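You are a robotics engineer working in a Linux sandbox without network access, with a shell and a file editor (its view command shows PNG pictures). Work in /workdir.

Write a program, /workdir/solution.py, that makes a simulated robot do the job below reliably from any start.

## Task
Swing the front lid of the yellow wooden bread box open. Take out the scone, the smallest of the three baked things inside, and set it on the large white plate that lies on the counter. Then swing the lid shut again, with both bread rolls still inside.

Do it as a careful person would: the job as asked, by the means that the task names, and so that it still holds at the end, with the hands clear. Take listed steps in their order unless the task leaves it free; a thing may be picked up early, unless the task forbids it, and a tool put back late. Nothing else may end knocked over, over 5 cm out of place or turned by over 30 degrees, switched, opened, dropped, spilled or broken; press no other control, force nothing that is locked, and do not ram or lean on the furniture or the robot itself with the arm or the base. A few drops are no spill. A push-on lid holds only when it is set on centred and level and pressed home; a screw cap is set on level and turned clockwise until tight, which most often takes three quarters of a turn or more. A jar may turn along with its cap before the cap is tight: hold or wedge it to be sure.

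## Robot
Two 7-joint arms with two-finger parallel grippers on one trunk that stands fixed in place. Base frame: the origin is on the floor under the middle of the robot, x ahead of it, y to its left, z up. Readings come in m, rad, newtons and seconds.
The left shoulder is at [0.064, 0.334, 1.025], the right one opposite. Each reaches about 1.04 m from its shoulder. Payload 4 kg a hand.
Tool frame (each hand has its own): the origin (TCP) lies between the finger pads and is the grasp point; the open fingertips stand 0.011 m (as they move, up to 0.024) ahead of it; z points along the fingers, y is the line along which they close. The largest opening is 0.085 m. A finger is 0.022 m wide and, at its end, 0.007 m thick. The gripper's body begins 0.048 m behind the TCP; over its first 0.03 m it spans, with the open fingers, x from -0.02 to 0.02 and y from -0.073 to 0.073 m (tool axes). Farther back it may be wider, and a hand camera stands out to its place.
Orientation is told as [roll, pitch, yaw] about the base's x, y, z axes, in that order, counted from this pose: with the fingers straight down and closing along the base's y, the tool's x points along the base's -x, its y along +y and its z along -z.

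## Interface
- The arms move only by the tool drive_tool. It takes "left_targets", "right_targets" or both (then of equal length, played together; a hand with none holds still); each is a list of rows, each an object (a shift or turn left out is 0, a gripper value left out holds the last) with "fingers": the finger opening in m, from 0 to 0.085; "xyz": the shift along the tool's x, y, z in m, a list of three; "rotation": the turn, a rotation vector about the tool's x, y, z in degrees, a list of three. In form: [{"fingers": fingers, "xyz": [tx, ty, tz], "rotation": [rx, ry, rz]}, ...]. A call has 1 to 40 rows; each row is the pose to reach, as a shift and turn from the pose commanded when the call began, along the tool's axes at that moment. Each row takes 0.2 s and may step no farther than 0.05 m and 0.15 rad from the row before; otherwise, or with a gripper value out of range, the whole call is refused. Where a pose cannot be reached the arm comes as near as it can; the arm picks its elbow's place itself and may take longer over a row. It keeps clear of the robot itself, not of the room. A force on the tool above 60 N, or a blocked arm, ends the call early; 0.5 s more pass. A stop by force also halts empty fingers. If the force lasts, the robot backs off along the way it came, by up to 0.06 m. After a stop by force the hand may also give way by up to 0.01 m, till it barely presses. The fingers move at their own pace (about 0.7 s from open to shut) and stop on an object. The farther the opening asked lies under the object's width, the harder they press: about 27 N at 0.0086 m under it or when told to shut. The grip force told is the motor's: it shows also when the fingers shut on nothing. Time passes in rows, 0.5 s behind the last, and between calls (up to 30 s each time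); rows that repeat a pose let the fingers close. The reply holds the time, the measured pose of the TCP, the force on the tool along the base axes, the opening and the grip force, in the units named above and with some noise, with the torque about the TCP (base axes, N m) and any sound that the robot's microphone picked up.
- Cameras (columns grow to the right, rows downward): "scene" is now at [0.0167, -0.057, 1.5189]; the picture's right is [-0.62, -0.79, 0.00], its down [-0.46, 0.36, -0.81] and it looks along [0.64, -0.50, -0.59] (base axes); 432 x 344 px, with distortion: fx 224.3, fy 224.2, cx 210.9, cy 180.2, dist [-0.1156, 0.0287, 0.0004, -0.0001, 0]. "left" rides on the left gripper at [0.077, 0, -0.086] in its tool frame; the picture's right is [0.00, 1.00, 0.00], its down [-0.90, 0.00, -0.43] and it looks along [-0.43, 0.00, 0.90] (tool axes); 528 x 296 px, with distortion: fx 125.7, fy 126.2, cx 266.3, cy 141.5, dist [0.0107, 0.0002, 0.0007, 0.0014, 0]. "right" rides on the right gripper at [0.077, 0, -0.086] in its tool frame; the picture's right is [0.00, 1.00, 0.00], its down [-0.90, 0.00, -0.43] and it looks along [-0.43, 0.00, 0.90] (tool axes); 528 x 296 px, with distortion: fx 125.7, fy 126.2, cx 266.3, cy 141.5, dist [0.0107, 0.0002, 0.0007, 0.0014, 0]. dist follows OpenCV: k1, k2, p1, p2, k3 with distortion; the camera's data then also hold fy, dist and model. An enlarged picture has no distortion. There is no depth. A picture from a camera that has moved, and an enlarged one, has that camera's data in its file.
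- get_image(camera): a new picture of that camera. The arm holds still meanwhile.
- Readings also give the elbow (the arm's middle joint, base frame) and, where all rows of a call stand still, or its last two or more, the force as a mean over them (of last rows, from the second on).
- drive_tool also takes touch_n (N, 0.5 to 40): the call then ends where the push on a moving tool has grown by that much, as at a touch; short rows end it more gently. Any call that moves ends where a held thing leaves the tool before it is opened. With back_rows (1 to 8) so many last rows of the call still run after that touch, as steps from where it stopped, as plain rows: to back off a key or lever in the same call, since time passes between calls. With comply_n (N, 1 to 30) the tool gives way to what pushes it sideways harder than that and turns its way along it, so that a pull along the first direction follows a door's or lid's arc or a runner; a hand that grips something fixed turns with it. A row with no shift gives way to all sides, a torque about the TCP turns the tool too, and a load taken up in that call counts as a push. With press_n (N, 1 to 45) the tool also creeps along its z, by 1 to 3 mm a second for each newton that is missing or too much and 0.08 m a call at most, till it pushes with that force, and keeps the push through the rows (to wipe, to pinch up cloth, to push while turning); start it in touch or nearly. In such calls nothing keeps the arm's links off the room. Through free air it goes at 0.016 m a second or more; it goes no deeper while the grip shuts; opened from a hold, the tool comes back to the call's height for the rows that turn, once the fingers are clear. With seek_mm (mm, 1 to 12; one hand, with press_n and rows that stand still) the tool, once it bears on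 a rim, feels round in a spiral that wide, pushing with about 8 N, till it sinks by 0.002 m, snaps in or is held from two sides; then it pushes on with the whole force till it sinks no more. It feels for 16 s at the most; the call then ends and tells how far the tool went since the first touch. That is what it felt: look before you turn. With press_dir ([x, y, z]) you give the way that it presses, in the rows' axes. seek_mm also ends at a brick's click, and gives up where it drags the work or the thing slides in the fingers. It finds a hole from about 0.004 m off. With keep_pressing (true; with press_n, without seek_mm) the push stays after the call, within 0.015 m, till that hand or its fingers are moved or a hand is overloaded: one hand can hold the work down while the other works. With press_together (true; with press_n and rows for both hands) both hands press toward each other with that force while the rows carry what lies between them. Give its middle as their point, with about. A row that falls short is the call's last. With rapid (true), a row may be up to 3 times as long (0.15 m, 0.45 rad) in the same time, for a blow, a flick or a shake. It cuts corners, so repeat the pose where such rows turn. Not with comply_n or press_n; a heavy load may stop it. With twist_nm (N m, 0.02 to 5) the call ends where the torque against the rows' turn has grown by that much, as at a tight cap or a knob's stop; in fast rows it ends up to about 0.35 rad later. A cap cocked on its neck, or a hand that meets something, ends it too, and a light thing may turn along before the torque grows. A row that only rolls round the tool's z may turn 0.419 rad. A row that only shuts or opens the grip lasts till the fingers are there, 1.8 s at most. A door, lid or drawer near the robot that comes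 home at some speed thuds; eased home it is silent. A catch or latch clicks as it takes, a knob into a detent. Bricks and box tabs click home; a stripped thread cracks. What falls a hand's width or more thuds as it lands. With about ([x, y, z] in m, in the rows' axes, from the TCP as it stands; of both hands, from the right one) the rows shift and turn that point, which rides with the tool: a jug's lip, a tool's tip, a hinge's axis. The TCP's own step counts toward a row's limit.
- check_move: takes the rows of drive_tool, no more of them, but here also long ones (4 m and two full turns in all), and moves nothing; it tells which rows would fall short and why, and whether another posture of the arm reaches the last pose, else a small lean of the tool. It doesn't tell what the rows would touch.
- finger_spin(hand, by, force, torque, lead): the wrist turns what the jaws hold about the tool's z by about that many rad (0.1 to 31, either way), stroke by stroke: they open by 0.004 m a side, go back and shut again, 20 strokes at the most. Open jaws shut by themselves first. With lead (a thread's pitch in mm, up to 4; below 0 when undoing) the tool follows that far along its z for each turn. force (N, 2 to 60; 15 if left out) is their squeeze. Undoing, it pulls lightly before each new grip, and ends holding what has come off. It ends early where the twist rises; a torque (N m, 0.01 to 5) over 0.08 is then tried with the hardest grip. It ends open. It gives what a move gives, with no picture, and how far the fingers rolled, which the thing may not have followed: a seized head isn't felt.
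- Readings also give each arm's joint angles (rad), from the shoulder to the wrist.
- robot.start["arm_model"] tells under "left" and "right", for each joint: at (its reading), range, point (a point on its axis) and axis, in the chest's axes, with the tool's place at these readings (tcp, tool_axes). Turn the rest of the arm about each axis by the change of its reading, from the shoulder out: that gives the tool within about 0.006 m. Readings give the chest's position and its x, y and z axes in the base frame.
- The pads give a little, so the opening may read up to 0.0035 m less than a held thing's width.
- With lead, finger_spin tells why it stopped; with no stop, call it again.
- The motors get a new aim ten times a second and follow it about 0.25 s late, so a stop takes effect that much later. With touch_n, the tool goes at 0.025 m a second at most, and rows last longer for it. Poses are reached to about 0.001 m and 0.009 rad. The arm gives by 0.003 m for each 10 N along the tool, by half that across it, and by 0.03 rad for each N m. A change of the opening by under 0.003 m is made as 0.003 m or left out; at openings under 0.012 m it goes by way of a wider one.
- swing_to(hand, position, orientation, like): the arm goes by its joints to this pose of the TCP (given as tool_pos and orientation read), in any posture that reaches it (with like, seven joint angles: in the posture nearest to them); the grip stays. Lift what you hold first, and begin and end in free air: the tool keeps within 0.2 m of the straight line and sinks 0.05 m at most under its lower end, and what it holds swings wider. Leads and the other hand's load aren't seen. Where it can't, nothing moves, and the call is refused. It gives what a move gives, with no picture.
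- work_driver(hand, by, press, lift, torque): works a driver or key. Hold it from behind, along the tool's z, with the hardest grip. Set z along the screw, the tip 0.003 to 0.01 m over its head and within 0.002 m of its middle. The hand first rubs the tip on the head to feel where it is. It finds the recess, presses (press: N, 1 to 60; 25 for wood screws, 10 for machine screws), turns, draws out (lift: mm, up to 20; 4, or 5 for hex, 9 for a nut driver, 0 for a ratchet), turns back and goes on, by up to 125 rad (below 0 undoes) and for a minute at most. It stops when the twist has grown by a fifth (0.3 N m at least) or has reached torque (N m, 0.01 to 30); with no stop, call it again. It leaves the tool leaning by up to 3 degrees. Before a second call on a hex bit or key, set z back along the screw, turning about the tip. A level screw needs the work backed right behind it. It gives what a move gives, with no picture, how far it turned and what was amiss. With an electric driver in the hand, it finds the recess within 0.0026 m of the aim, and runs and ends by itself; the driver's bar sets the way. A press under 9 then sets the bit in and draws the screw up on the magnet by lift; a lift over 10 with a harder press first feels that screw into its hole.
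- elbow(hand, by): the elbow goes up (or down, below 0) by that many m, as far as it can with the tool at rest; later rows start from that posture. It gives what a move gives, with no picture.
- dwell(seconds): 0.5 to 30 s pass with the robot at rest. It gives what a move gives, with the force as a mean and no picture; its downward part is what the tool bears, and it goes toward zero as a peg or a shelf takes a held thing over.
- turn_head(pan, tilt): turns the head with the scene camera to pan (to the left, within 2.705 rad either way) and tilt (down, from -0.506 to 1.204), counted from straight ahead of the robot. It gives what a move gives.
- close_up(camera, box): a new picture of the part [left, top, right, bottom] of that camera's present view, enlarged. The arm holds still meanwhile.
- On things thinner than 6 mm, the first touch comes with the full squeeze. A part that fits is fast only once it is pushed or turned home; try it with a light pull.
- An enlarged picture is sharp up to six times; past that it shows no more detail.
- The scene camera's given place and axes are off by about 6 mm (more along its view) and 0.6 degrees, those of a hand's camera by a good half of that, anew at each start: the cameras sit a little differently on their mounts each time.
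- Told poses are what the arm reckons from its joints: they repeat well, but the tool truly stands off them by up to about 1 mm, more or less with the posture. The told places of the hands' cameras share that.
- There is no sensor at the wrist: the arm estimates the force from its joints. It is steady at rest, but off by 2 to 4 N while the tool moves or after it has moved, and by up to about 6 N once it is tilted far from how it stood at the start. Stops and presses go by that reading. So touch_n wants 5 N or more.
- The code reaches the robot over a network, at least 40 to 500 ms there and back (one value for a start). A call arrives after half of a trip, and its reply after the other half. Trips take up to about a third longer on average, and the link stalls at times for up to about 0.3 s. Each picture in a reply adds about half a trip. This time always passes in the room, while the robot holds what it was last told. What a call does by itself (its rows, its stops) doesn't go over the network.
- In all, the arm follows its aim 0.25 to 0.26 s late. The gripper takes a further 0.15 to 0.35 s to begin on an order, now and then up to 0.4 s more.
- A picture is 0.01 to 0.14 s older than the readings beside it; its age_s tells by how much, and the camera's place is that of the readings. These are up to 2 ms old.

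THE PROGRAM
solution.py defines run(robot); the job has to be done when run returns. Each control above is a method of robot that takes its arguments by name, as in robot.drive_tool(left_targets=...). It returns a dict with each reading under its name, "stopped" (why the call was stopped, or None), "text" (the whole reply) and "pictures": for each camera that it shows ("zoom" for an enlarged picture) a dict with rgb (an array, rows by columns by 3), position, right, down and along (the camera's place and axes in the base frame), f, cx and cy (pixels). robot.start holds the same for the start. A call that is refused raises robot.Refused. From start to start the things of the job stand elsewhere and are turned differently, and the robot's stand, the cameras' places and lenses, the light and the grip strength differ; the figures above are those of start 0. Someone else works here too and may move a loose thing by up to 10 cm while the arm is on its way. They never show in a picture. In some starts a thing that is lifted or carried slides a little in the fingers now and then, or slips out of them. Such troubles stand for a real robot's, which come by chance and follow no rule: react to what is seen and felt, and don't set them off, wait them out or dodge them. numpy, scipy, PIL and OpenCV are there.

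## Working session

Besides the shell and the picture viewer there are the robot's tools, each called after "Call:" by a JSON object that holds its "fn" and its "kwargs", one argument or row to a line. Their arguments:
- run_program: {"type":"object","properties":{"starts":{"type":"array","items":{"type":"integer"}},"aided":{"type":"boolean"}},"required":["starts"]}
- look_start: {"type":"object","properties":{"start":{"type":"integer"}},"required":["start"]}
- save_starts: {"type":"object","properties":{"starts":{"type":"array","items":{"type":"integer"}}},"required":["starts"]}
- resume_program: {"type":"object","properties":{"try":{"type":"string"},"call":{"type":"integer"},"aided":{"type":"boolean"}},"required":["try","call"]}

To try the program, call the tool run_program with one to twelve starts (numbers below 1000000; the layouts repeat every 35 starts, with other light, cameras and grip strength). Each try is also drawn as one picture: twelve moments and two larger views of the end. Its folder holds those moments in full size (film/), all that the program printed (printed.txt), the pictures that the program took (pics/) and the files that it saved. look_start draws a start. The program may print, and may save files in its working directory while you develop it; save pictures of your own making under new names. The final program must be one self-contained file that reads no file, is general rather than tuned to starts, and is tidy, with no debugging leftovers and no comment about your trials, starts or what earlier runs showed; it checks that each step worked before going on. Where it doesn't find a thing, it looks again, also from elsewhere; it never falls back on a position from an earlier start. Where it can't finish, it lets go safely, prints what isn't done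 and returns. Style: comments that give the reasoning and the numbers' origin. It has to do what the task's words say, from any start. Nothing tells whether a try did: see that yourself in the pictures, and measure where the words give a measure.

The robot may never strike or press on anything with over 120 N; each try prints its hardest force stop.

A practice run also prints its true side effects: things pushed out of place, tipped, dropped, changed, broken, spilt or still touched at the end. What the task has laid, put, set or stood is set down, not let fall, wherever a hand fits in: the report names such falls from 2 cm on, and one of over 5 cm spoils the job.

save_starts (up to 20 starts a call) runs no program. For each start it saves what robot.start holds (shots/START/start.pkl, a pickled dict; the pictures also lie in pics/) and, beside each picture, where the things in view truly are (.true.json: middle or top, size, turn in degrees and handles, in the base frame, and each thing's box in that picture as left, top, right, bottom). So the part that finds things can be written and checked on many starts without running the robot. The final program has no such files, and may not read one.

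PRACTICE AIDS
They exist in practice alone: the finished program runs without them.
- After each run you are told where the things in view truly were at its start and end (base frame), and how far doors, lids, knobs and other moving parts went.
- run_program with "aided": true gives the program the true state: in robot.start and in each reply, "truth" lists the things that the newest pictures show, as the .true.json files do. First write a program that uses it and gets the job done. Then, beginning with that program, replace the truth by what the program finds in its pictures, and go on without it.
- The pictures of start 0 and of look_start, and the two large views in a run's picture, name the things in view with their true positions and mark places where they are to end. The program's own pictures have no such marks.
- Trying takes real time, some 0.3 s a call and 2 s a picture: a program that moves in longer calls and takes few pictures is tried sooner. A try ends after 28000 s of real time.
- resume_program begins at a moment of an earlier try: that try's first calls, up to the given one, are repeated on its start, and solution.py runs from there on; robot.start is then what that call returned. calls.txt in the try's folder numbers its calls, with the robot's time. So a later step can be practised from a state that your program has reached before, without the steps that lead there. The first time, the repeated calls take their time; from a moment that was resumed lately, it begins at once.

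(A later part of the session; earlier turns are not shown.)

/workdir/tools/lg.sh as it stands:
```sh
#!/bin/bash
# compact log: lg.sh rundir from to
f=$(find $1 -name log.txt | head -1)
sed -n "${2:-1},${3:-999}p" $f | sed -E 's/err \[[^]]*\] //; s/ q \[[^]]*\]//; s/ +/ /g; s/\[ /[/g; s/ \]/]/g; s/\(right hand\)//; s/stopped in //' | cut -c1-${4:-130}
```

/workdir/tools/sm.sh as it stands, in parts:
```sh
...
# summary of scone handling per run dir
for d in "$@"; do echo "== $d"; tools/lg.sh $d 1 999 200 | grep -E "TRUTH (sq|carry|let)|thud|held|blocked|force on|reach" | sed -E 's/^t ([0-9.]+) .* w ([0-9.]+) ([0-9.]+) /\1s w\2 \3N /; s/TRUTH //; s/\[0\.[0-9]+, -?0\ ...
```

```bash
cd /workdir && cat src/sol.py
```

```text
"""Open the bread box, set the scone on the plate, and shut the box again.

The right hand does the work, with its fingers pointing ahead and its camera on top. There is no
depth, so things are found by laying their known outlines over the pictures. Each step is checked
in a new picture or by the grip before the next begins. Lengths are in metres, angles in degrees.
"""
import cv2
import numpy as np
from scipy.ndimage import gaussian_filter1d, map_coordinates
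from scipy.optimize import least_squares
from scipy.spatial.transform import Rotation

X, Y, Z = np.eye(3)

# The robot, from its description and its arm model. Lengths on the hand are in the tool frame.
FINGERS_DOWN = np.diag([-1.0, 1.0, -1.0])  # the tool's axes at orientation zero
CAMERA_AT = np.array([0.077, 0.0, -0.0865])
CAMERA_AXES = np.array([[0.0, -0.9029, -0.4298], [1.0, 0.0, 0.0], [0.0, -0.4298, 0.9029]])  # right, down, along
SHOULDER = np.array([0.064, -0.334, 1.025])
WRIST_BEHIND = 0.309
WIDE = 0.085
KNUCKLES_Y, KNUCKLES_BEHIND = 0.073, 0.06  # the widest part of the open hand
PAD_TIP, PAD_LOW, PAD_TOP = 0.0084, -0.011, 0.0061  # edges of the open fingertips that the camera sees

# Postures. The left hand waits out of the head camera's view. From the lookout, above the counter's
# edge and below the wall cabinets, the right hand sees the whole counter; these joint angles put
# its elbow up and its wrist straight ahead, which keeps the forearm off the counter.
LEFT_REST = np.array([0.36, 0.33, 1.25])
LOOKOUT = np.array([0.56, -0.33, 1.15])
LOOKOUT_JOINTS = [0.0, -0.1, 0.0, 2.3, 0.0, -0.3, 0.0]

# Shapes of the things, measured in pictures of them. The box's frame has its origin in the middle
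# of the lid's hinge line, x to the back, y to the left, z up; angles about the hinge rise from the front.
FOOT_X, FOOT_Z = -0.1562, -0.0205  # the lower front edge
SIDE_Y, SIDE_R, INNER_Y = 0.1991, 0.1591, 0.186  # the side walls: outer face, curved edge, inner face
COUNTER_Z, FLOOR_Z = -0.022, -0.002
LID_R, LID_OPEN = 0.147, 50.0
KNOB_R, KNOB_ANGLE, KNOB_WIDTH = 0.163, 6.3, 0.0175
PLATE_R, PLATE_RIM, PLATE_WELL = 0.115, 0.022, 0.005  # radius, and heights over the counter
BUN_HEIGHT, SCONE_WIDTH = 0.046, 0.068
SCONE = (0.033, 1.4)  # radius, and the power of the superellipse that is its profile
ROLL = (0.044, 1.6)

# The scone gives about 3 mm a newton and keeps a dent from 7 N on, so this is a squeeze of about
# 2 N: several times its weight, and far from harm.
SQUASH = 0.008
GRIP_HEIGHT = 0.031  # 7 mm over the scone's middle: it hangs from its wide top and cannot topple in the pads
ON_PLATE = 0.045  # within this of the plate's middle the scone stands in the well
OPEN_AIR_PITCH = 33  # at this pitch no part of the hand is lower than the fingertips


class Unfinished(Exception):
    """A step cannot be done, even after trying again."""


# Geometry

def unit(v):
    return v / np.linalg.norm(v, axis=-1, keepdims=True)


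def ramp(value, zero, one):
    """A soft threshold, from 0 at `zero` to 1 at `one`."""
    return np.clip((value - zero) / (one - zero), 0.0, 1.0)


def apart(a, b):
    """The distance as seen from above."""
    return np.linalg.norm(a[..., :2] - b[..., :2], axis=-1)


def turned(axis, degrees):
    return Rotation.from_rotvec(np.radians(degrees) * axis).as_matrix()


def facing(pitch, yaw=0.0):
    """Tool axes with the camera on top and the fingers `pitch` below level, `yaw` left of ahead."""
    return turned(Z, yaw) @ turned(Y, pitch) @ np.column_stack([Z, -Y, X])


def on_arc(radius, degrees, y):
    """Points round the lid's hinge line, in the box's frame."""
    angle = np.radians(degrees)
    return np.stack(np.broadcast_arrays(-radius * np.cos(angle), y, radius * np.sin(angle)), axis=-1)


def on_circle(radius, count=48):
    turn = np.linspace(0, 2 * np.pi, count, endpoint=False)
    return radius * np.column_stack([np.cos(turn), np.sin(turn), np.zeros(count)])


def grid(xs, ys, zs):
    return np.stack(np.meshgrid(xs, ys, zs), axis=-1).reshape(-1, 3)


def spots_round(point, reach, step):
    steps = np.arange(-reach, reach, step)
    return point + grid(steps, steps, 0.0)


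# Seeing

class View:
    """A picture with its camera. `mount` corrects the camera's told pose: a shift and a rotation vector."""

    def __init__(self, picture, mount=np.zeros(6)):
        self.picture = picture
        told = np.column_stack([picture[k] for k in ("right", "down", "along")])
        self.axes = told @ Rotation.from_rotvec(mount[3:]).as_matrix()
        self.position = picture["position"] + told @ mount[:3]
        self.tool_axes = told @ CAMERA_AXES.T
        self.tool = picture["position"] - self.tool_axes @ CAMERA_AT
        self.rgb = cv2.GaussianBlur(picture["rgb"].astype(np.float32), (0, 0), 0.8)
        self.red, green, self.blue = self.rgb.transpose(2, 0, 1)
        # Ratios of colours change little with light and shade; the 10 keeps grain in the dark out.
        self.hue = (green - self.blue) / np.maximum(self.red - self.blue, 10.0)  # 0 red, 1 yellow
        self.pale = self.blue / (self.red + 10.0)  # 0 pure colour, 1 white

    def project(self, points):
        p = self.picture
        local = (points - self.position) @ self.axes
        depth = np.maximum(local[..., 2], 1e-3)
        x, y = local[..., 0] / depth, local[..., 1] / depth
        if "dist" in p:
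            k1, k2, p1, p2, _ = p["dist"]
            r2 = x * x + y * y
            gain = 1 + k1 * r2 + k2 * r2 * r2
            x, y = (x * gain + 2 * p1 * x * y + p2 * (r2 + 2 * x * x),
                    y * gain + 2 * p2 * x * y + p1 * (r2 + 2 * y * y))
        return np.stack([p["cx"] + p["f"] * x, p["cy"] + p.get("fy", p["f"]) * y], axis=-1)

    def remounted(self, points, mount):
        """Move points so that this camera sees them where one corrected by `mount` would."""
        local = ((points - self.position) @ self.axes - mount[:3]) @ Rotation.from_rotvec(mount[3:]).as_matrix()
        return self.position + local @ self.axes.T

    def at_pixels(self, image, pixels):
        return map_coordinates(image, [pixels[..., 1], pixels[..., 0]], order=1, cval=np.nan)

    def at(self, image, points):
        """The image's values where these points show, nan outside of it."""
        return self.at_pixels(image, self.project(points))

    # Maps of how much each pixel looks like a material. The limits lie between the colours that
    # the material and its surroundings have in pictures: yellow wood on an orange counter, and so on.

    def wood(self):
        return ramp(self.hue, 0.40, 0.56) * ramp(self.pale, 0.72, 0.52) * ramp(self.red, 50, 110)

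    def counter(self):
        return ramp(self.hue, 0.54, 0.46) * ramp(self.pale, 0.50, 0.30) * ramp(self.red, 30, 60)

    def china(self):
        return ramp(self.pale, 0.30, 0.62) * ramp(self.red, 50, 100)

    def crust(self):
        return ramp(self.pale, 0.02, 0.15) * ramp(self.pale, 0.70, 0.58) * ramp(self.red, 50, 100)

    def hand(self):
        return -np.sqrt(np.maximum(self.red - np.minimum(self.blue, 90), 0) + 10)

    def outward(self, points, tangents, away):
        """Normals of an outline, square to the line of sight and on the side of `away`."""
        normals = unit(np.cross(tangents, points - self.position))
        return normals * np.sign(np.sum(normals * away, axis=-1, keepdims=True))

    def find_edges(self, image, points, normals, reach, least):
        """Find the image's steepest fall across an outline, within about `reach` of each point.

        Returns the edge pixels, the directions of search, and where the fall exceeds `least` a pixel.
        """
        pixels = self.project(points)
        across = unit(normals @ self.axes[:, :2])
        span = reach * self.picture["f"] / ((points - self.position) @ self.axes[:, 2])
        widest = int(np.clip(span.max(), 2, 60)) + 3
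        steps = np.arange(-widest, widest + 0.1, 0.5)
        profile = self.at_pixels(image, pixels[:, None] + steps[:, None] * across[:, None])
        fall = np.nan_to_num(-2 * gaussian_filter1d(profile, 1.5, axis=1, order=1, mode="nearest"))
        weighted = fall * ramp(np.abs(steps) / np.maximum(span, 2)[:, None], 1.6, 0.4)
        best = np.clip(weighted.argmax(axis=1), 1, len(steps) - 2)
        # A parabola through three samples places the edge between them.
        before, peak, after = (fall[np.arange(len(best)), best + k] for k in (-1, 0, 1))
        offset = steps[best] + 0.25 * np.clip((after - before) / np.maximum(2 * peak - before - after, 1e-6), -1, 1)
        return pixels + offset[:, None] * across, across, peak > least


def fit_outlines(sights, guess, spread, reaches):
    """Move outlines onto the edges in pictures, with an ever shorter reach.

    A sight is (view, image, least fall, outline), and outline(view, params) gives points and
    normals. `spread` is how far the guess may be off. Returns the parameters and the share of
    the outlines that lies on edges.
    """
    guess, spread = np.array(guess, float), np.array(spread)
    params = guess
    for reach in reaches:
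        found = [view.find_edges(image, *outline(view, params), reach, least) for view, image, least, outline in sights]

        def misses(trial):
            parts = []
            for (view, _, _, outline), (pixels, across, seen) in zip(sights, found):
                points = outline(view, trial)[0]
                per_pixel = (points - view.position) @ view.axes[:, 2] / view.picture["f"]
                parts.append((np.sum((view.project(points) - pixels) * across, axis=1) * per_pixel)[seen])
            return np.concatenate(parts)

        def residuals(trial):
            # A Cauchy loss, so that edges of other things count little.
            scaled = misses(trial) / (reach / 4)
            return np.concatenate([np.sign(scaled) * np.sqrt(np.log1p(scaled ** 2)), (trial - guess) / spread])

        params = least_squares(residuals, params, x_scale=spread, max_nfev=15).x
    return params, np.sum(np.abs(misses(params)) < reaches[-1] / 2) / sum(len(f[2]) for f in found)


def pad_outline(view, mount):
    """The edges of the open fingertips. Their place is known, so they show how the camera is mounted."""
    points, tangents, away = [], [], []
    for side in (1, -1):
        y = side * WIDE / 2
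        for start, end, out in (([-0.007, y, PAD_TIP], [0.005, y, PAD_TIP], Z),
                                ([PAD_LOW, y, -0.02], [PAD_LOW, y, 0.003], -X),
                                ([PAD_TOP, y + side * 0.002, 0.011], [PAD_TOP, y + side * 0.007, 0.011], Z)):
            points.append(np.linspace(start, end, 10))
            tangents.append(np.tile(np.subtract(end, start), (10, 1)))
            away.append(np.tile(out, (10, 1)))
    points, tangents, away = (np.vstack(part) @ view.tool_axes.T for part in (points, tangents, away))
    points = view.remounted(view.tool + points, mount)
    return points, view.outward(points, tangents, away)


def rough_mount(view):
    """The camera's shift, up to three times its stated error, that best fits the black fingertips."""
    points, normals = pad_outline(view, np.zeros(6))
    steps = np.arange(-0.012, 0.0121, 0.001)
    shifts = grid(steps, steps, steps)
    moved = points - (shifts @ view.axes.T)[:, None]
    dark = view.hand()
    contrast = np.nan_to_num(view.at(dark, moved - 0.001 * normals) - view.at(dark, moved + 0.001 * normals))
    return np.concatenate([shifts[np.minimum(contrast, 4).mean(axis=1).argmax()], np.zeros(3)])


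class Box:
    """The bread box's pose: the middle of the hinge line and the turn about the vertical."""

    SPREAD = [0.03, 0.03, 0.03, 5.0]  # loose enough for the pictures to decide

    def __init__(self, params):
        self.params = np.array(params, float)
        self.hinge, self.yaw = self.params[:3], self.params[3]
        self.axes = turned(Z, self.yaw)
        self.counter = self.hinge[2] + COUNTER_Z

    def world(self, local):
        return self.hinge + np.asarray(local) @ self.axes.T

    def local(self, points):
        return (points - self.hinge) @ self.axes

    def holds(self, points):
        local = self.local(points)
        return (local[..., 0] > FOOT_X) & (np.abs(local[..., 1]) < INNER_Y)

    def floor_spots(self):
        """Where on the floor a bun can stand."""
        return self.world(grid(np.arange(-0.15, 0.05, 0.003), np.arange(-0.156, 0.157, 0.003), FLOOR_Z))


def box_outline(view, params, mount=np.zeros(6)):
    """The lower front edge and the curved edges of the side walls, which show whatever the lid does."""
    box = Box(params)
    angles = np.linspace(-2, 60, 24)
    foot = np.linspace([FOOT_X, -0.18, FOOT_Z], [FOOT_X, 0.18, FOOT_Z], 36)
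    points = np.vstack([foot, on_arc(SIDE_R, angles, SIDE_Y), on_arc(SIDE_R, angles, -SIDE_Y)])
    tangents = np.vstack([np.tile(Y, (36, 1))] + [on_arc(1.0, angles + 90, 0.0)] * 2)
    away = np.vstack([np.tile(-X - Z, (36, 1)), np.tile(Y, (24, 1)), np.tile(-Y, (24, 1))])
    points = view.remounted(box.world(points), mount)
    return points, view.outward(points, tangents @ box.axes.T, away @ box.axes.T)


def solid_wood(box, view):
    """The wood map with gaps of up to 3 cm filled, such as the dark slits beside the lid."""
    stripe = 0.03 * view.picture["f"] / np.linalg.norm(box.world([FOOT_X, 0, 0]) - view.position)
    return cv2.morphologyEx(view.wood(), cv2.MORPH_CLOSE, np.ones((1, int(stripe) | 1), np.uint8))


def refine_box(box, view, reaches):
    params, share = fit_outlines([(view, solid_wood(box, view), 0.08, box_outline)], box.params, Box.SPREAD, reaches)
    return Box(params), share


def search_box(view):
    """Of all poses within the arm's reach, the one with wood on its front and none round it; or None."""
    wood = cv2.GaussianBlur(view.wood(), (0, 0), 1.5)
    angles = np.linspace(0, 60, 5)
    inner = np.vstack([on_arc(LID_R, angles, y) for y in np.linspace(-0.18, 0.18, 5)])
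    outer = [np.linspace([FOOT_X - 0.02, -0.19, FOOT_Z], [FOOT_X - 0.02, 0.19, FOOT_Z], 5),
             on_arc(SIDE_R, angles, SIDE_Y + 0.025), on_arc(SIDE_R, angles, -SIDE_Y - 0.025)]
    hinges = grid(np.arange(0.7, 1.16, 0.02), np.arange(-0.8, 0.2, 0.015), np.arange(0.78, 1.08, 0.02))

    def woodenness(points, yaw, unseen):
        return np.nan_to_num(view.at(wood, hinges[:, None] + points @ turned(Z, yaw).T), nan=unseen).mean(axis=1)

    found = []
    for yaw in range(-30, 31, 10):
        score = woodenness(inner, yaw, 0) - np.mean([woodenness(points, yaw, 0.5) for points in outer], axis=0)
        for index in np.argsort(-score)[:2]:
            if score[index] > 0.5:
                found.append(refine_box(Box([*hinges[index], yaw]), view, (0.03, 0.015, 0.008)))
    box, share = max(found, key=lambda fit: fit[1], default=(None, 0))
    return box if share > 0.6 else None


def calibrate(box, pad_picture, other_pictures):
    """Fit the box's pose and the camera's mount together, to pictures from several places.

    The knob is narrower than the camera's stated error would allow for; this brings the error
< truncated lines 318-550 >
... position - 0.025 * (axes[:, 0] + axes[:, 2])]))

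    # The lid

    def survey(self):
        """Find the box, measure it from far, from the front and from near the knob; return the lid's angle."""
        for yaw in (0, 25, -25):
            self.arm.go(LOOKOUT, facing(20, yaw), fingers=WIDE)
            overview = self.picture()
            self.box = search_box(View(overview))
            if self.box is None:
                continue
            front = self.front_picture()
            self.stand_before_box([-0.21, 0, 0.043], 28)
            self.box, self.mount, share = calibrate(self.box, front, [overview, self.picture()])
            log('box', self.box.params, self.mount, share)  # DEV
            if share > 0.6:
                return lid_angle(self.box, View(front, self.mount))
        raise Unfinished("the bread box was not found")

    def look_at_lid(self):
        """The lid's angle. The box is loose, so it is measured anew if it isn't where it was."""
        view = View(self.front_picture(), self.mount)
        box, share = refine_box(self.box, view, (0.008, 0.004))
        log('refit', (box.params - self.box.params) * [1000, 1000, 1000, 1], share, 'lid', round(lid_angle(box, view), 1))  # DEV
        if share < 0.5 or apart(box.hinge, self.box.hinge) > 0.006:
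            return self.survey()
        return lid_angle(box, view)

    def knob_pose(self, angle, back=0.0):
        """The hand's pose at the knob, with the TCP 15 mm short of it so that the fingertips clear the lid.

        The knob is round and turns in the pads. The hand is steep at the bottom, to clear the plate
        and the scone, and flat at the top, for its camera to clear the things on the box.
        """
        axes = self.box.axes @ facing(np.interp(angle, [0, LID_OPEN], [36, 20]))
        return self.box.world(on_arc(KNOB_R, KNOB_ANGLE + angle, 0.0)) - (0.015 + back) * axes[:, 2], axes

    def swing_lid(self, start, end):
        """Take the knob, lead it along its arc, and ease it over the last 5 degrees to the stop."""
        arm = self.arm
        arm.go(*self.knob_pose(start, 0.05), fingers=0.04)
        arm.follow([self.knob_pose(start)], touch_n=10)
        arm.set_fingers(KNOB_WIDTH - 0.0075)  # about 20 N
        if abs(arm.read("grip_width") - KNOB_WIDTH) < 0.005:
            angles = np.linspace(start, end, 2 + int(abs(end - start) / 2.5))[1:]
            arc = [self.knob_pose(angle) for angle in angles]
            if arm.follow(arc[:-2], loaded=True):
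                arm.follow(arc[-2:], step=0.0015, loaded=True, touch_n=8)
        arm.set_fingers(0.04)
        arm.back_off(0.05)

    def set_lid(self, angle, goal, slack):
        for _ in range(3):
            self.swing_lid(np.clip(angle, 0, LID_OPEN), goal)
            angle = self.look_at_lid()
            if abs(angle - goal) < slack:
                return
        raise Unfinished(f"the lid stays at {angle:.0f} degrees")

    # Finding the buns and the plate

    def look_inside(self, scone_count):
        """Check that the box holds both rolls and so many scones, and return the scones."""
        for aside in (0.0, 0.07, -0.07):
            scones, self.rolls = search_buns(View(self.front_picture(aside), self.mount), self.box.floor_spots())
            if len(scones) == scone_count and len(self.rolls) == 2:
                return scones
        raise Unfinished(f"the box shows {len(self.rolls)} rolls and {len(scones)} scones")

    def see_plate(self):
        """Look for the plate from where the arm is: by the hand's camera, else by the less exact one in the head."""
        for look in (self.look, self.head_look):
            plate = search_plate(look(), self.box.counter, self.plate)
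            if plate is not None:
                self.plate = plate
                return True
        return False

    def find_plate(self):
        """Look for the plate, if need be from other places and all over the counter."""
        if self.see_plate():
            return
        self.plate = None
        for aside, yaw in ((0.0, 0), (0.2, -25), (-0.15, 25)):
            self.arm.go(LOOKOUT + aside * Y, facing(20, yaw))
            if self.see_plate():
                return
        raise Unfinished("the plate was not found")

    def on_ground(self, points):
        """The points on the box's floor, the plate or the counter below these points."""
        feet, off_middle = np.array(points), apart(points, self.plate)
        height = np.where(off_middle < PLATE_R, np.interp(off_middle, [0.04, 0.08], [PLATE_WELL, PLATE_RIM]), 0.0)
        feet[..., 2] = self.box.counter + np.where(self.box.holds(points), FLOOR_Z - COUNTER_Z, height)
        return feet

    def match_scone(self, near, reach):
        """The best place for the scone within `reach`, in or before the box and clear of the rolls, and its match."""
        feet = self.on_ground(spots_round(near, reach, 0.003))
        free = self.box.holds(feet) | (self.box.local(feet)[:, 0] < FOOT_X)
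        for roll in self.rolls:
            free &= apart(feet, roll) > SCONE_WIDTH
        half = reach + SCONE_WIDTH / 2
        view = self.look(near + grid([-half, half], [-half, half], [0, BUN_HEIGHT]))
        match = match_bun(view, feet, SCONE) * free
        log('  scone', reach, feet[match.argmax()], match.max().round(2))  # DEV
        return feet[match.argmax()], match.max()

    def see_scone(self, near):
        """The scone's foot, or None. It is sought close by, then widely; only a close-up counts as proof."""
        scone, match = self.match_scone(near, 0.04)
        if match < IS_BUN or apart(scone, near) > 0.03:
            scone, match = self.match_scone(self.match_scone(near, 0.2)[0], 0.04)
        self.truth('see', scone)  # DEV
        return scone if match > IS_BUN else None

    def truth(self, tag, seen=None):  # DEV
        if 'truth' not in self.robot.start: return  # DEV
        for t in self.robot.get_image(camera='right')['truth']:  # DEV
            if t['name'] == 'scone':  # DEV
                log('TRUTH', tag, t['centre'], 'rel', ((t['centre'] - self.arm.pose()[0]) * 1000).round(1), 'yaw', t['yaw'], 'tilt', t['tilt'], '' if seen is None else ((seen - t['centre'])[:2] * 1000).round(1))  # DEV

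    def find_scone(self, near):
        """Look for the scone from here, from higher up (out from under the lid), from the front and from afar."""
        position, axes = self.arm.pose()
        x, y, z = self.box.local(position)
        stands = [(self.box.world([min(x, -0.2), y, z + 0.05]), axes),
                  (self.box.world([-0.275, 0, 0.12]), self.box.axes @ facing(20)), (LOOKOUT, facing(20))]
        while (scone := self.see_scone(near)) is None:
            if not stands:
                raise Unfinished("the scone was lost from sight")
            self.arm.go(*stands.pop(0))
        return scone

    # Handling the scone

    def lies_deep(self, scone):
        """Whether the hand's camera would meet the open lid before the pads are round the scone."""
        return self.box.holds(scone) and self.box.local(scone)[0] > -0.06

    def grip_pose(self, scone):
        """The hand's pose round the scone. Pictures place the scone 5 mm too near, which is added here."""
        x, y, _ = self.box.local(scone)
        if not self.box.holds(scone):
            self.yaw = easy_yaw(scone, OPEN_AIR_PITCH, self.yaw)
            position = scone + turned(Z, self.yaw) @ [0.005, 0.0, GRIP_HEIGHT]
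            # The fingertips reach 17 mm below the TCP, and must clear the plate's rim.
            position[2] = max(position[2], self.on_ground(scone + on_circle(0.055))[:, 2].max() + 0.02)
            return position, facing(OPEN_AIR_PITCH, self.yaw)
        # Near a side wall the hand comes in slanting, so that its knuckles stay 12 mm off the wall.
        overlap = abs(y) + KNUCKLES_Y + 0.012 - INNER_Y
        self.yaw = self.box.yaw + np.sign(y) * np.degrees(np.clip(overlap / KNUCKLES_BEHIND, 0, 0.4))
        if self.lies_deep(scone):
            # As flat, low and deep as the hand fits: its underside is 6 mm over the floor, its camera just off the lid.
            return self.box.world([min(x + 0.005, -0.022), y, FLOOR_Z + 0.036]), facing(15, self.yaw)
        return scone + turned(Z, self.yaw) @ [0.005, 0.0, GRIP_HEIGHT], facing(26, self.yaw)

    def reach_round(self, scone):
        """Put the open fingers round the scone, after a last look from 9 cm off. Returns where it is."""
        for _ in range(4):
            position, axes = self.grip_pose(scone)
            self.arm.go(position - 0.09 * axes[:, 2], axes, fingers=WIDE)
            expected, scone = scone, self.find_scone(scone)
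            if apart(scone, expected) < 0.012 and self.arm.miss(position) < 0.1:
                position, axes = self.grip_pose(scone)
                self.arm.follow([(position - 0.05 * axes[:, 2], axes), (position, axes)], touch_n=8)
                return scone
        raise Unfinished("the scone does not stay in one place")

    def squeeze(self):
        """Close gently: to the scone's width, which centres it, then by the squash. Returns whether it is held.

        If it is barely felt, the pads are on a narrower part and close by the gripper's least step more.
        """
        self.arm.set_fingers(SCONE_WIDTH)
        for more in (0.0, 0.0031, 0.0062):
            self.arm.set_fingers(SCONE_WIDTH - SQUASH - more)
            if self.arm.grip_force() > 0.9:
                self.truth('squeezed')  # DEV
                return True
        return False

    def holding(self):
        """Empty fingers read 0.3 N at most."""
        return self.arm.read("gripper_force") > 0.9 or self.arm.grip_force() > 0.35

    def carry(self, position, axes):
        """Move the scone at 6 cm/s. A mere slide in the pads stops a call too, so the grip decides whether to go on."""
        for _ in range(5):
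            self.arm.follow([(position, axes)], step=0.012)
            self.truth('carry')  # DEV
            if not self.holding():
                self.hang = None
                return False
            if self.arm.miss(position) < 0.006:
                return True
        return False

    def draw_out_to(self, x):
        """Carry the scone level and straight back, until the TCP is at this x of the box."""
        position, axes = self.arm.pose()
        return self.carry(position - turned(Z, self.yaw) @ X * (self.box.local(position)[0] - x), axes)

    def bring_to_plate(self):
        """Carry the scone over the plate's middle, only 15 mm higher than the rim, so that a slip does no harm."""
        position, axes = self.arm.pose()
        position[2] = self.box.counter + PLATE_RIM + 0.015 + self.hang
        if not self.carry(position, axes):
            return
        if self.box.holds(position) and not self.draw_out_to(FOOT_X - 0.06):
            return
        for _ in range(4):  # the plate is looked at again from above, and followed if it was moved
            position[:2] = self.plate[:2]
            self.yaw = easy_yaw(position, OPEN_AIR_PITCH, self.yaw)
            if not self.carry(position, facing(OPEN_AIR_PITCH, self.yaw)):
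                return
            if not self.see_plate() or apart(self.plate, position) < 0.015:
                return

    def let_go(self):
        """Lower the scone, if it is held, onto what is below it; then open the fingers and draw back."""
        if self.hang is not None:
            position, axes = self.arm.pose()
            self.arm.follow([(self.on_ground(position) + self.hang * Z, axes)], step=0.004, touch_n=6)
            self.hang = None
        self.truth('let go')  # DEV
        self.arm.set_fingers(WIDE)
        self.arm.back_off(0.09)

    def move_scone(self, scone):
        """Grip the scone once and take it as far as that grip allows. Returns where it is seen afterwards.

        Deep in the box only the fingertips get to it. They cannot lift it safely, but they can draw
        it forward over the floor to where the whole pads fit round it.
        """
        scone = self.reach_round(scone)
        if self.squeeze():
            if self.lies_deep(scone):
                self.draw_out_to(-0.095)
            else:
                self.hang = self.arm.pose()[0][2] - scone[2]
                self.bring_to_plate()
        near = self.arm.pose()[0]
        self.let_go()
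        if not self.box.holds(near):
            self.find_plate()
        return self.find_scone(self.on_ground(near))

    def put_on_plate(self, scone):
        for _ in range(12):
            if apart(scone, self.plate) < ON_PLATE:
                self.look_pose = self.arm.pose()
                return
            scone = self.move_scone(scone)
        raise Unfinished("the scone keeps slipping")

    # The steps

    def open_lid(self):
        Arm(self.robot, "left").go(LEFT_REST, step=0.04)
        self.arm.swing(LOOKOUT, facing(20), LOOKOUT_JOINTS)
        self.set_lid(self.survey(), LID_OPEN, slack=3.0)

    def serve_scone(self):
        scone, = self.look_inside(1)
        # The arm now hides much of the plate, so the head's first picture gives the lead.
        self.plate = search_plate(View(self.robot.start["pictures"]["scene"]), self.box.counter, None)
        if self.plate is None:
            self.find_plate()
        self.put_on_plate(scone)

    def shut_lid(self):
        self.look_inside(0)
        self.set_lid(self.look_at_lid(), -1.0, slack=2.5)  # aimed a degree past shut, so that it ends at its stop

    def check_plate(self):
        """See that the scone still stands on the plate, and put it back if not. The hand ends clear of both."""
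        position, axes = self.look_pose
        self.arm.go(position + 0.03 * Z, axes)
        self.find_plate()
        self.put_on_plate(self.find_scone(self.plate))
        self.arm.go(self.arm.pose()[0] + 0.06 * Z)

    def give_up(self):
        """Leave nothing in the hand. An open hand stays where it is."""
        try:
            if self.arm.read("grip_width") < WIDE - 0.005:
                self.let_go()
        except (Unfinished, self.robot.Refused) as reason:
            print(f"The hand could not draw back ({reason}).")


def log(*items):  # DEV
    with open('log.txt', 'a') as file:  # DEV
        print(*items, file=file)  # DEV


def run(robot):
    np.set_printoptions(precision=4, suppress=True, linewidth=200)  # DEV
    job = Job(robot)
    steps = [("open the lid", job.open_lid), ("set the scone on the plate", job.serve_scone),
             ("shut the lid", job.shut_lid), ("check the plate", job.check_plate)]
    for done, (_, step) in enumerate(steps):
        try:
            step()
        except (Unfinished, robot.Refused) as reason:
            job.give_up()
            print(f"Not done: {', '.join(name for name, _ in steps[done:])} ({reason}).")
            return
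    print("Done: the scone is on the plate, and the lid is shut on both rolls.")
```

```bash
cd /workdir && sed -n 314,555p src/sol.py
```

```text
def calibrate(box, pad_picture, other_pictures):
    """Fit the box's pose and the camera's mount together, to pictures from several places.

    The knob is narrower than the camera's stated error would allow for; this brings the error
    to about 2 mm. Returns the box, the mount and the share of the outlines that fits.
    """
    pads = View(pad_picture)
    mount = rough_mount(pads)
    box = refine_box(box, View(pad_picture, mount), (0.02, 0.01, 0.005))[0]
    sights = [(pads, pads.hand(), 0.4, lambda view, p: pad_outline(view, p[4:]))]
    for view in map(View, [pad_picture, *other_pictures]):
        sights.append((view, solid_wood(box, view), 0.08, lambda view, p: box_outline(view, p[:4], p[4:])))
    spread = Box.SPREAD + [0.003] * 3 + [0.0025] * 3  # the mount's stated error, in m and rad
    params, share = fit_outlines(sights, np.concatenate([box.params, mount]), spread, (0.004, 0.003, 0.002))
    return Box(params[:4]), params[4:], share


def lid_angle(box, view):
    """The angle of the lid's lower edge: going up, the shade below it gives way to the lit lid."""
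    angles = np.arange(-6, 66, 0.1)
    light = np.log(view.at(view.red, box.world(on_arc(LID_R, angles[:, None], np.linspace(-0.16, 0.16, 64)))) + 20)
    step = np.median(np.nan_to_num(gaussian_filter1d(light, 10, axis=0, order=1)), axis=1)
    return angles[step.argmax()]


def search_plate(view, counter, near):
    """The middle of the plate's well, from a ring of white china with counter round it; or None.

    The white stove's edge can pass for a third of such a ring, so a first find needs half of it.
    Near a known place less will do, as the hand or the arm may hide the rest. The plate can have
    been moved from there by 10 cm.
    """
    if near is None:
        centres, least = grid(np.arange(0.3, 1.0, 0.008), np.arange(-1.0, 0.3, 0.008), counter + PLATE_RIM), 0.5
    else:
        centres, least = spots_round(np.array([*near[:2], counter + PLATE_RIM]), 0.13, 0.005), 0.3
    china, orange = view.china(), view.counter()
    rim = view.at(china, centres[:, None] + on_circle(PLATE_R - 0.01, 24))
    beyond = view.at(orange, centres[:, None] + on_circle(PLATE_R + 0.01, 24))
    x, y, z = centres[np.nan_to_num(rim * beyond).mean(axis=1).argmax()]

    def outline(view, params):
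        points = [params[0], params[1], z] + on_circle(params[2])
        return points, view.outward(points, np.cross(Z, on_circle(1.0)), on_circle(1.0))

    (x, y, _), share = fit_outlines([(view, china - orange, 0.15, outline)],
                                    [x, y, PLATE_R], [0.02, 0.02, 0.002], (0.015, 0.008))
    log('plate', round(x, 4), round(y, 4), round(share, 2))  # DEV
    return np.array([x, y, counter + PLATE_WELL]) if share > least else None


def bun_outline(view, centres, radius, power):
    """The outlines of buns at these centres: for each normal square to a ray, the farthest point along it."""
    sight = centres - view.position
    lean = radius / np.maximum(np.linalg.norm(sight, axis=-1, keepdims=True), 2 * radius)
    sight = unit(sight)
    side = unit(np.cross(sight, Z))
    cos, sin, _ = on_circle(1.0, 36).T
    around = np.multiply.outer(cos, side) + np.multiply.outer(sin, np.cross(side, sight))
    normals = around * np.sqrt(1 - lean ** 2) - sight * lean
    wide = radius * np.linalg.norm(normals[..., :2], axis=-1, keepdims=True)
    high = BUN_HEIGHT / 2 * np.abs(normals[..., 2:])
    extent = (wide ** power + high ** power) ** (1 / power)
    level = unit(normals * [1, 1, 0]) * radius * (wide / extent) ** (power - 1)
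    rise = Z * np.sign(normals[..., 2:]) * BUN_HEIGHT / 2 * (high / extent) ** (power - 1)
    return centres + level + rise, normals


IS_BUN = 0.56  # a bun's match is about 0.7 or more, that of anything else 0.5 at most


def match_bun(view, feet, shape):
    """For a bun standing at each of `feet`: the share of its outline on an edge, if there is crust inside."""
    centres = feet + Z * BUN_HEIGHT / 2
    points, normals = bun_outline(view, centres, *shape)
    inner, outer = view.project(points - 0.0025 * normals), view.project(points + 0.0025 * normals)
    change = [view.at_pixels(band, inner) - view.at_pixels(band, outer) for band in view.rgb.transpose(2, 0, 1)]
    edge = ramp(np.nan_to_num(np.linalg.norm(change, axis=0)), 23, 46).mean(axis=0)  # well over the grain
    crust = view.crust()
    inside = np.mean([view.at(crust, centres + part * (points[::3] - centres)) for part in (0.3, 0.7)], axis=(0, 1))
    return edge * ramp(np.nan_to_num(inside), 0.2, 0.55)


def search_buns(view, feet):
    """The places of all scones and of all rolls, told apart by their size."""
    small, large = match_bun(view, feet, SCONE), match_bun(view, feet, ROLL)
    score, scones, rolls = np.maximum(small, large), [], []
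    while score.max() > IS_BUN:
        best = score.argmax()
        near = apart(feet, feet[best]) < 0.06  # DEV
        log('  bun', feet[best], small[near].max().round(2), large[near].max().round(2))  # DEV
        (scones if small[best] > large[best] else rolls).append(feet[best])
        score[apart(feet, feet[best]) < SCONE_WIDTH] = 0
    log('  next', score.max().round(2))  # DEV
    return scones, rolls


# Moving

class Arm:
    """One arm, driven by poses (position, axes) in the base frame."""

    def __init__(self, robot, side):
        self.robot, self.side = robot, side
        self.reading = robot.start
        self.aim = self.pose()

    def read(self, name):
        return self.reading[f"{self.side}_{name}"]

    def pose(self):
        turn = Rotation.from_euler("xyz", self.read("orientation")).as_matrix()
        return np.array(self.read("tool_pos")), turn @ FINGERS_DOWN

    def miss(self, position):
        return np.linalg.norm(self.pose()[0] - position)

    def drive(self, rows, **guard):
        self.reading = self.robot.drive_tool(**{self.side + "_targets": rows}, **guard)
        return not self.reading["stopped"]

    def follow(self, poses, fingers=None, step=0.03, loaded=False, **guard):
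        """Go straight from pose to pose, by `step` and 4 rad/m of it a row. Returns whether it ran through.

        Rows count from the pose last commanded. A free arm stands there; a `loaded` one gives a
        little, so the last aim is the better guess.
        """
        path = [self.aim if loaded else self.pose()]
        for position, axes in poses:
            start, start_axes = path[-1]
            turn = Rotation.from_matrix(start_axes.T @ axes).as_rotvec()
            count = 1 + int(max(np.linalg.norm(position - start) / step, np.linalg.norm(turn) / (4 * step)))
            path += [(start + (position - start) * k / count,
                      start_axes @ Rotation.from_rotvec(turn * k / count).as_matrix()) for k in range(1, count + 1)]
        for first in range(1, len(path), 40):
            start, start_axes = path[first - 1]
            rows = [{"xyz": ((position - start) @ start_axes).tolist(),
                     "rotation": Rotation.from_matrix(start_axes.T @ axes).as_rotvec(degrees=True).tolist(),
                     **({} if fingers is None else {"fingers": fingers})} for position, axes in path[first:first + 40]]
            if not self.drive(rows, **guard):
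                self.show(path[first:first + 40][-1])  # DEV
                self.aim = self.pose()
                return False
            self.show(path[first:first + 40][-1])  # DEV
        self.aim = path[-1]
        return True

    def show(self, aim):  # DEV
        r = self.reading  # DEV
        log('t', r['time_s'], self.pose()[0], 'err', ((self.pose()[0] - aim[0]) * 1000).round(1), 'F', self.read('force'), 'w', self.read('grip_width'), self.read('gripper_force'), 'q', np.round(self.read('joint angles'), 2), (r['stopped'] or '').split(';')[0], [l for l in r['text'].split('\n') if not l.startswith(('left_', 'right_', 'right joints', 'left joints', 'stopped', 'chest', 'head', 'time_s'))] or '')  # DEV

    def go(self, position, axes=None, **options):
        """Go through free air, and check that the hand got there."""
        for _ in range(2):
            self.follow([(position, self.pose()[1] if axes is None else axes)], **options)
            if self.miss(position) < 0.006:
                return
        raise Unfinished(f"the {self.side} hand could not get to {np.round(position, 2)}")

    def back_off(self, distance):
        position, axes = self.pose()
        self.go(position - distance * axes[:, 2])

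    def swing(self, position, axes, like):
        orientation = Rotation.from_matrix(axes @ FINGERS_DOWN).as_euler("xyz")
        self.reading = self.robot.swing_to(hand=self.side, position=position.tolist(),
                                           orientation=orientation.tolist(), like=like)
        self.show((position, axes))  # DEV
        if self.miss(position) > 0.02:
            raise Unfinished(f"the {self.side} arm could not swing to {np.round(position, 2)}")

    def set_fingers(self, opening):
        self.drive([{"fingers": float(opening)}] * 3)  # the further rows cover the gripper's late start
        self.show(self.aim)  # DEV

    def grip_force(self):
        """The middle of three readings at rest: single ones scatter by 0.3 N, and jump while the fingers move."""
        forces = []
        for _ in range(3):
            self.reading = self.robot.dwell(seconds=0.5)
            forces.append(self.read("gripper_force"))
        log('  grip', self.read('grip_width'), forces)  # DEV
        return np.median(forces)


def easy_yaw(position, pitch, wanted):
    """The yaw nearest to `wanted` that keeps the wrist 0.33 m from the shoulder, as far as the elbow folds."""
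    for yaw in sorted(range(-70, 71, 2), key=lambda yaw: abs(yaw - wanted)):
        wrist = position - WRIST_BEHIND * facing(pitch, yaw)[:, 2]
        if np.linalg.norm(wrist - SHOULDER) > 0.33:
            return yaw
    return wanted


# The job

class Job:
    def __init__(self, robot):
        self.robot = robot
        self.arm = Arm(robot, "right")
        self.mount = np.zeros(6)
        self.box = self.plate = None
        self.rolls = []
        self.yaw = 0.0  # the hand's heading while it handles the scone
        self.hang = None  # while the scone is in the fingers: the TCP's height over its foot
        self.look_pose = None  # from where the scone was seen on the plate

    # Pictures

    def picture(self, of=None):
        """A picture from the hand's camera, enlarged to the points `of` if they are given."""
        if of is None:
            return self.robot.get_image(camera="right")["pictures"]["right"]
        lens, (position, axes) = self.robot.start["pictures"]["right"], self.arm.pose()
        local = ((of - position) @ axes - CAMERA_AT) @ CAMERA_AXES
        pixels = [lens["cx"], lens["cy"]] + lens["f"] * local[:, :2] / np.maximum(local[:, 2:], 0.01)
        pixels = np.clip(pixels, 0, lens["rgb"].shape[1::-1])
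        if np.ptp(pixels, axis=0).min() < 10:  # out of view
            return self.picture()
        frame = [int(side) for side in (*pixels.min(axis=0), *pixels.max(axis=0))]
        return self.robot.close_up(camera="right", box=frame)["pictures"]["zoom"]

    def look(self, of=None):
        return View(self.picture(of), self.mount)

    def head_look(self):
        return View(self.robot.get_image(camera="scene")["pictures"]["scene"])

    def stand_before_box(self, local, pitch):
        self.arm.go(self.box.world(local), self.box.axes @ facing(pitch), fingers=WIDE)

    def front_picture(self, aside=0.0):
        """A picture of the box and the fingertips, from low enough to see under the open lid."""
        self.stand_before_box([-0.275, aside, 0.085], 20)
        corners = self.box.world(np.vstack([on_arc(SIDE_R + 0.01, np.linspace(-5, 70, 6), y) for y in (-0.22, 0.22)]))
        position, axes = self.arm.pose()
        return self.picture(np.vstack([corners, position - 0.025 * (axes[:, 0] + axes[:, 2])]))

    # The lid

    def survey(self):
        """Find the box, measure it from far, from the front and from near the knob; return the lid's angle."""
```

```bash
cd /workdir && for s in 2 3 4 7 10 11 13 14; do echo "== $s"; tools/lg.sh runs/027_start$s 1 999 200 | grep -E "TRUTH (sq|carry|let)|thud|held|blocked|force on|reach" | sed -E 's/^t ([0-9.]+) .* w ([0-9.]+) ([0-9.]+) /\1s w\2 \3N /; s/TRUTH //; s/\[0\.[0-9]+, -?0\.[0-9]+, ([0-9.]+)\] rel/z\1/; s/ yaw -?[0-9.]+ tilt/ t/; s/row [0-9]+ : //; s/the held thing left the tool/LEFT/; s/\.[0-9]?([] ])/\1/g' | cut -c1-70 | sed -n 4,20p | tr '\n' '|'; echo; done
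```

```text
== 2
let go z0.954 [13 1 -12] t 1 |squeezed z0.954 [-0 0 -6] t 1 |carry z0.97 [-1 0 -6] t 1 |72.8s w0.0605 0.9N LEFT |carry z0.963 [-4 0 -14] t 24 |carry z0.962 [-3 -0 -14] t 24 |carry z0.963 [-5 -0 -13] t 16 |let go z0.939 [-6 0 -7] t 1 |
== 3
let go z0.954 [16 1 -12] t 1 |squeezed z0.954 [-0 -0 -8] t 0 |carry z0.971 [-1 0 -7] t 1 |carry z0.971 [-1 -0 -7] t 1 |carry z0.973 [-1 -0 -6] t 7 |carry z0.972 [-1 -0 -6] t 7 |let go z0.94 [-1 -0 -6] t 2 |
== 4
squeezed z0.954 [-0 0 -5] t 0 |79.9s w0.0609 1.6N LEFT |carry z0.968 [0 0 -8] t 4 |carry z0.968 [0 0 -8] t 5 |carry z0.969 [0 0 -8] t 10 |let go z0.94 [-1 0 -6] t 4 |
== 7
let go z0.954 [11 1 -12] t 1 |squeezed z0.954 [-1 0 -5] t 1 |carry z0.964 [-4 1 -12] t 29 |74.0s w0.0607 1.4N LEFT |carry z0.963 [-4 -0 -13] t 30 |carry z0.942 [6 2 -35] t 80 |carry z0.941 [161 120 -36] t 77 |let go z0.941 [161 120 -36] t 77 |114.0s w0.0535 1.3N LEFT |let go z0.941 [-6 0 -0] t 78 |let go z0.941 [-6 0 -7] t 77 |let go z0.941 [-13 0 -7] t 77 |let go z0.941 [-13 -0 -9] t 77 |let go z0.941 [-10 -0 -8] t 77 |let go z0.941 [-11 -0 -8] t 77 |let go z0.941 [-10 -0 -8] t 77 |let go z0.941 [-11 -0 -10] t 77 |
== 10
let go z0.954 [32 5 -6] t 0 |squeezed z0.954 [0 1 -1] t 0 |carry z0.971 [0 1 -1] t 0 |carry z0.969 [-0 1 -3] t 1 |carry z0.966 [-1 0 -5] t 2 |97.4s w0.0564 1.4N the force on the tool changed by as much as was ask|let go z0.94 [-2 -0 -4] t 1 |
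== 11
squeezed z0.954 [0 0 -4] t 1 |77.8s w0.0604 0.9N LEFT |carry z0.97 [1 0 -6] t 2 |carry z0.97 [1 -0 -6] t 2 |carry z0.969 [0 0 -6] t 8 |let go z0.939 [-0 1 -5] t 1 |
== 13
squeezed z0.954 [1 0 -5] t 1 |carry z0.968 [1 0 -7] t 5 |carry z0.968 [1 0 -7] t 5 |carry z0.962 [-1 0 -13] t 12 |81.2s w0.0587 1.8N LEFT |let go z0.94 [-1 0 -9] t 4 |
== 14
squeezed z0.954 [-1 0 -8] t 1 |81.4s w0.0608 1.2N LEFT |carry z0.965 [-1 1 -12] t 12 |carry z0.964 [-2 0 -14] t 18 |carry z0.966 [-4 -0 -13] t 24 |let go z0.939 [-5 0 -9] t 1 |
```

```bash
cd /workdir && f=$(find runs/027_start7 -name log.txt); grep -n "squeezed" $f | head; tools/lg.sh runs/027_start7 52 125 170; ls runs/027_start7 runs/027_start7/pics | head -80
```

```text
29:TRUTH squeezed [0.972, -0.139, 0.954] rel [  8.4   0.9 -12.9] yaw -89.0 tilt 0 
44:TRUTH squeezed [0.905, -0.15, 0.954] rel [-1.4  0.6 -5.9] yaw -80.0 tilt 1 
t 85.1 [0.6056 -0.2876 0.977] F [0.9, -2.4, -0.4] w 0.0605 0.0 
TRUTH carry [0.767, -0.167, 0.941] rel [161.4 120.6 -36.] yaw -41.0 tilt 77 
 grip 0.0605 [0.1, 0.1, 0.0]
TRUTH let go [0.767, -0.167, 0.941] rel [161.4 120.6 -36.] yaw -41.0 tilt 77 
t 90.5 [0.6056 -0.2876 0.977] F [0.9, -2.2, -0.3] w 0.0853 0.0 
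t 91.9 [0.532 -0.2695 1.026] F [0.5, -0.2, -0.4] w 0.0853 0.0 
plate 0.6054 -0.2938 0.88
 scone 0.04 [0.6226 -0.3246 0.9143] 0.36
 scone 0.2 [0.7746 -0.1636 0.9093] 0.47
 scone 0.04 [0.7766 -0.1616 0.9093] 0.61
TRUTH see [0.767, -0.167, 0.941] rel [235. 102.5 -85.] yaw -41.0 tilt 77 [9.6 5.4]
t 95.7 [0.7084 -0.1443 0.9983] F [0.2, -1.3, 0.2] w 0.0853 0.0 
 scone 0.04 [0.7726 -0.1626 0.9093] 0.62
TRUTH see [0.767, -0.167, 0.941] rel [58.6 -22.7 -57.3] yaw -41.0 tilt 77 [5.6 4.4]
t 100.5 [0.7774 -0.1631 0.9407] F [-0.6, -0.6, 0.3] w 0.0853 0.0 
t 102.3 [0.778 -0.1635 0.9407] F [-1.8, -1.5, 0.6] w 0.0685 0.5 
t 103.9 [0.7779 -0.1634 0.9408] F [-1.7, -1.3, 0.8] w 0.0605 0.3 
 grip 0.0605 [0.7, 0.1, 0.0]
t 109.0 [0.7778 -0.1633 0.9408] F [-1.1, -0.9, 0.7] w 0.0565 0.6 
 grip 0.0565 [0.4, 0.1, 0.2]
t 114.0 [0.7778 -0.1632 0.9411] F [-1.0, -0.5, 1.3] w 0.0535 1.3 row 3 : the held thing left the tool 
 grip 0.0535 [0.5, 0.7, 0.3]
TRUTH let go [0.771, -0.163, 0.941] rel [-6.7 0.2 -0.2] yaw -21.0 tilt 78 
t 119.4 [0.7777 -0.1632 0.9412] F [-0.9, -0.9, -0.3] w 0.0853 0.0 
t 121.0 [0.7042 -0.1455 0.9906] F [-1.5, -1.9, -0.9] w 0.0853 0.1 
plate 0.6074 -0.2942 0.4
 scone 0.04 [0.7767 -0.1582 0.9093] 0.58
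TRUTH see [0.771, -0.163, 0.941] rel [66.8 -17.5 -49.6] yaw -20.0 tilt 77 [5.7 4.8]
t 122.5 [0.709 -0.1413 0.9983] F [-0.9, -1.1, -2.9] w 0.0853 0.1 
 scone 0.04 [0.7757 -0.1592 0.9093] 0.48
 scone 0.2 [0.6367 -0.3372 0.9194] 0.53
 scone 0.04 [0.6387 -0.3352 0.9192] 0.54
TRUTH see [0.771, -0.163, 0.941] rel [62. -21.7 -57.3] yaw -20.0 tilt 77 [-132.3 -172.2]
t 124.5 [0.7084 -0.1411 1.0479] F [-0.6, -1.1, -0.9] w 0.0853 0.0 
 scone 0.04 [0.7787 -0.1592 0.9093] 0.48
 scone 0.2 [0.6697 -0.3192 0.9258] 0.47
 scone 0.04 [0.6897 -0.2872 0.9313] 0.48
TRUTH see [0.771, -0.163, 0.941] rel [62.6 -21.9 -106.9] yaw -20.0 tilt 77 [-81.3 -124.2]
t 128.1 [0.7105 -0.2505 1.0518] F [0.3, -1.4, -1.8] w 0.0853 0.1 
 scone 0.04 [0.7727 -0.1652 0.9093] 0.55
 scone 0.2 [0.7867 -0.1782 0.9093] 0.39
 scone 0.04 [0.7737 -0.1642 0.9093] 0.53
TRUTH see [0.771, -0.163, 0.941] rel [60.5 87.5 -110.8] yaw -20.0 tilt 77 [2.7 -1.2]
t 132.0 [0.5605 -0.329 1.1488] F [-1.0, -2.2, -0.7] w 0.0853 0.1 
 scone 0.04 [0.7727 -0.1652 0.9093] 0.69
TRUTH see [0.771, -0.163, 0.941] rel [210.5 166. -207.8] yaw -20.0 tilt 77 [1.7 -2.2]
t 136.2 [0.704 -0.1487 0.9917] F [-1.3, -2.3, -0.7] w 0.0853 0.1 
 scone 0.04 [0.7747 -0.1572 0.9093] 0.6
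TRUTH see [0.771, -0.163, 0.941] rel [67. -14.3 -50.7] yaw -20.0 tilt 77 [3.7 5.8]
t 141.6 [0.7796 -0.1571 0.9486] F [-0.4, -1.7, -0.4] w 0.0853 0.1 
t 143.2 [0.7796 -0.1571 0.9486] F [-0.4, -1.7, -0.4] w 0.0685 0.0 
t 144.8 [0.7796 -0.1571 0.9486] F [-0.2, -1.5, -0.6] w 0.0605 0.2 
 grip 0.0605 [0.4, 0.1, 0.2]
t 149.5 [0.7796 -0.1571 0.9486] F [-0.2, -1.4, -0.6] w 0.0573 0.1 
 grip 0.0573 [0.0, 0.0, 0.1]
t 154.1 [0.7796 -0.1571 0.9486] F [-0.2, -1.7, -0.6] w 0.0545 0.2 
 grip 0.0545 [0.6, 0.1, 0.2]
TRUTH let go [0.773, -0.157, 0.941] rel [-6.6 0.1 -7.6] yaw -16.0 tilt 77 
t 159.8 [0.7796 -0.1571 0.9486] F [-0.2, -1.4, -0.7] w 0.0853 0.1 
t 161.8 [0.706 -0.1387 0.9973] F [-0.2, -1.6, -0.1] w 0.0853 0.0 
plate 0.6078 -0.2946 0.4
 scone 0.04 [0.7816 -0.1551 0.9093] 0.58
TRUTH see [0.773, -0.157, 0.941] rel [67. -18.3 -56.3] yaw -16.0 tilt 77 [8.6 1.9]
t 164.0 [0.7132 -0.1387 0.9981] F [-1.7, -1.4, -1.1] w 0.0853 0.1 
 scone 0.04 [0.7866 -0.1531 0.9093] 0.49
 scone 0.2 [0.7796 -0.1541 0.9093] 0.57
 scone 0.04 [0.7816 -0.1551 0.9093] 0.55
TRUTH see [0.773, -0.157, 0.941] rel [59.8 -18.3 -57.1] yaw -16.0 tilt 77 [8.6 1.9]
t 166.1 [0.7133 -0.1385 1.0479] F [0.0, -2.1, -0.9] w 0.0853 0.1 
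 scone 0.04 [0.7746 -0.1561 0.9093] 0.5
 scone 0.2 [0.7736 -0.1541 0.9093] 0.46
 scone 0.04 [0.7786 -0.1521 0.9093] 0.46
TRUTH see [0.773, -0.157, 0.941] rel [59.7 -18.5 -106.9] yaw -16.0 tilt 77 [5.6 4.9]
t 169.3 [0.7113 -0.2505 1.0513] F [-0.2, -1.4, -1.2] w 0.0853 0.0 
runs/027_start7:
calls.txt
film
film.png
log.txt
pics
printed.txt
solution.py

runs/027_start7/pics:
000_left.json
000_left.png
000_right.json
000_right.png
000_scene.json
000_scene.png
006_right.json
006_right.png
008_zoom.json
008_zoom.png
011_right.json
011_right.png
023_zoom.json
023_zoom.png
025_zoom.json
025_zoom.png
028_zoom.json
028_zoom.png
029_right.json
029_right.png
038_right.json
038_right.png
040_right.json
040_right.png
041_right.json
041_right.png
045_zoom.json
045_zoom.png
046_right.json
046_right.png
048_zoom.json
048_zoom.png
049_right.json
049_right.png
058_right.json
058_right.png
060_right.json
060_right.png
062_right.json
062_right.png
065_right.json
065_right.png
071_right.json
071_right.png
075_right.json
075_right.png
079_right.json
079_right.png
080_zoom.json
080_zoom.png
081_zoom.json
081_zoom.png
082_zoom.json
082_zoom.png
083_right.json
083_right.png
086_zoom.json
086_zoom.png
087_right.json
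087_right.png
105_right.json
105_right.png
108_right.json
108_right.png
109_zoom.json
109_zoom.png
111_right.json
111_right.png
113_zoom.json
113_zoom.png
```

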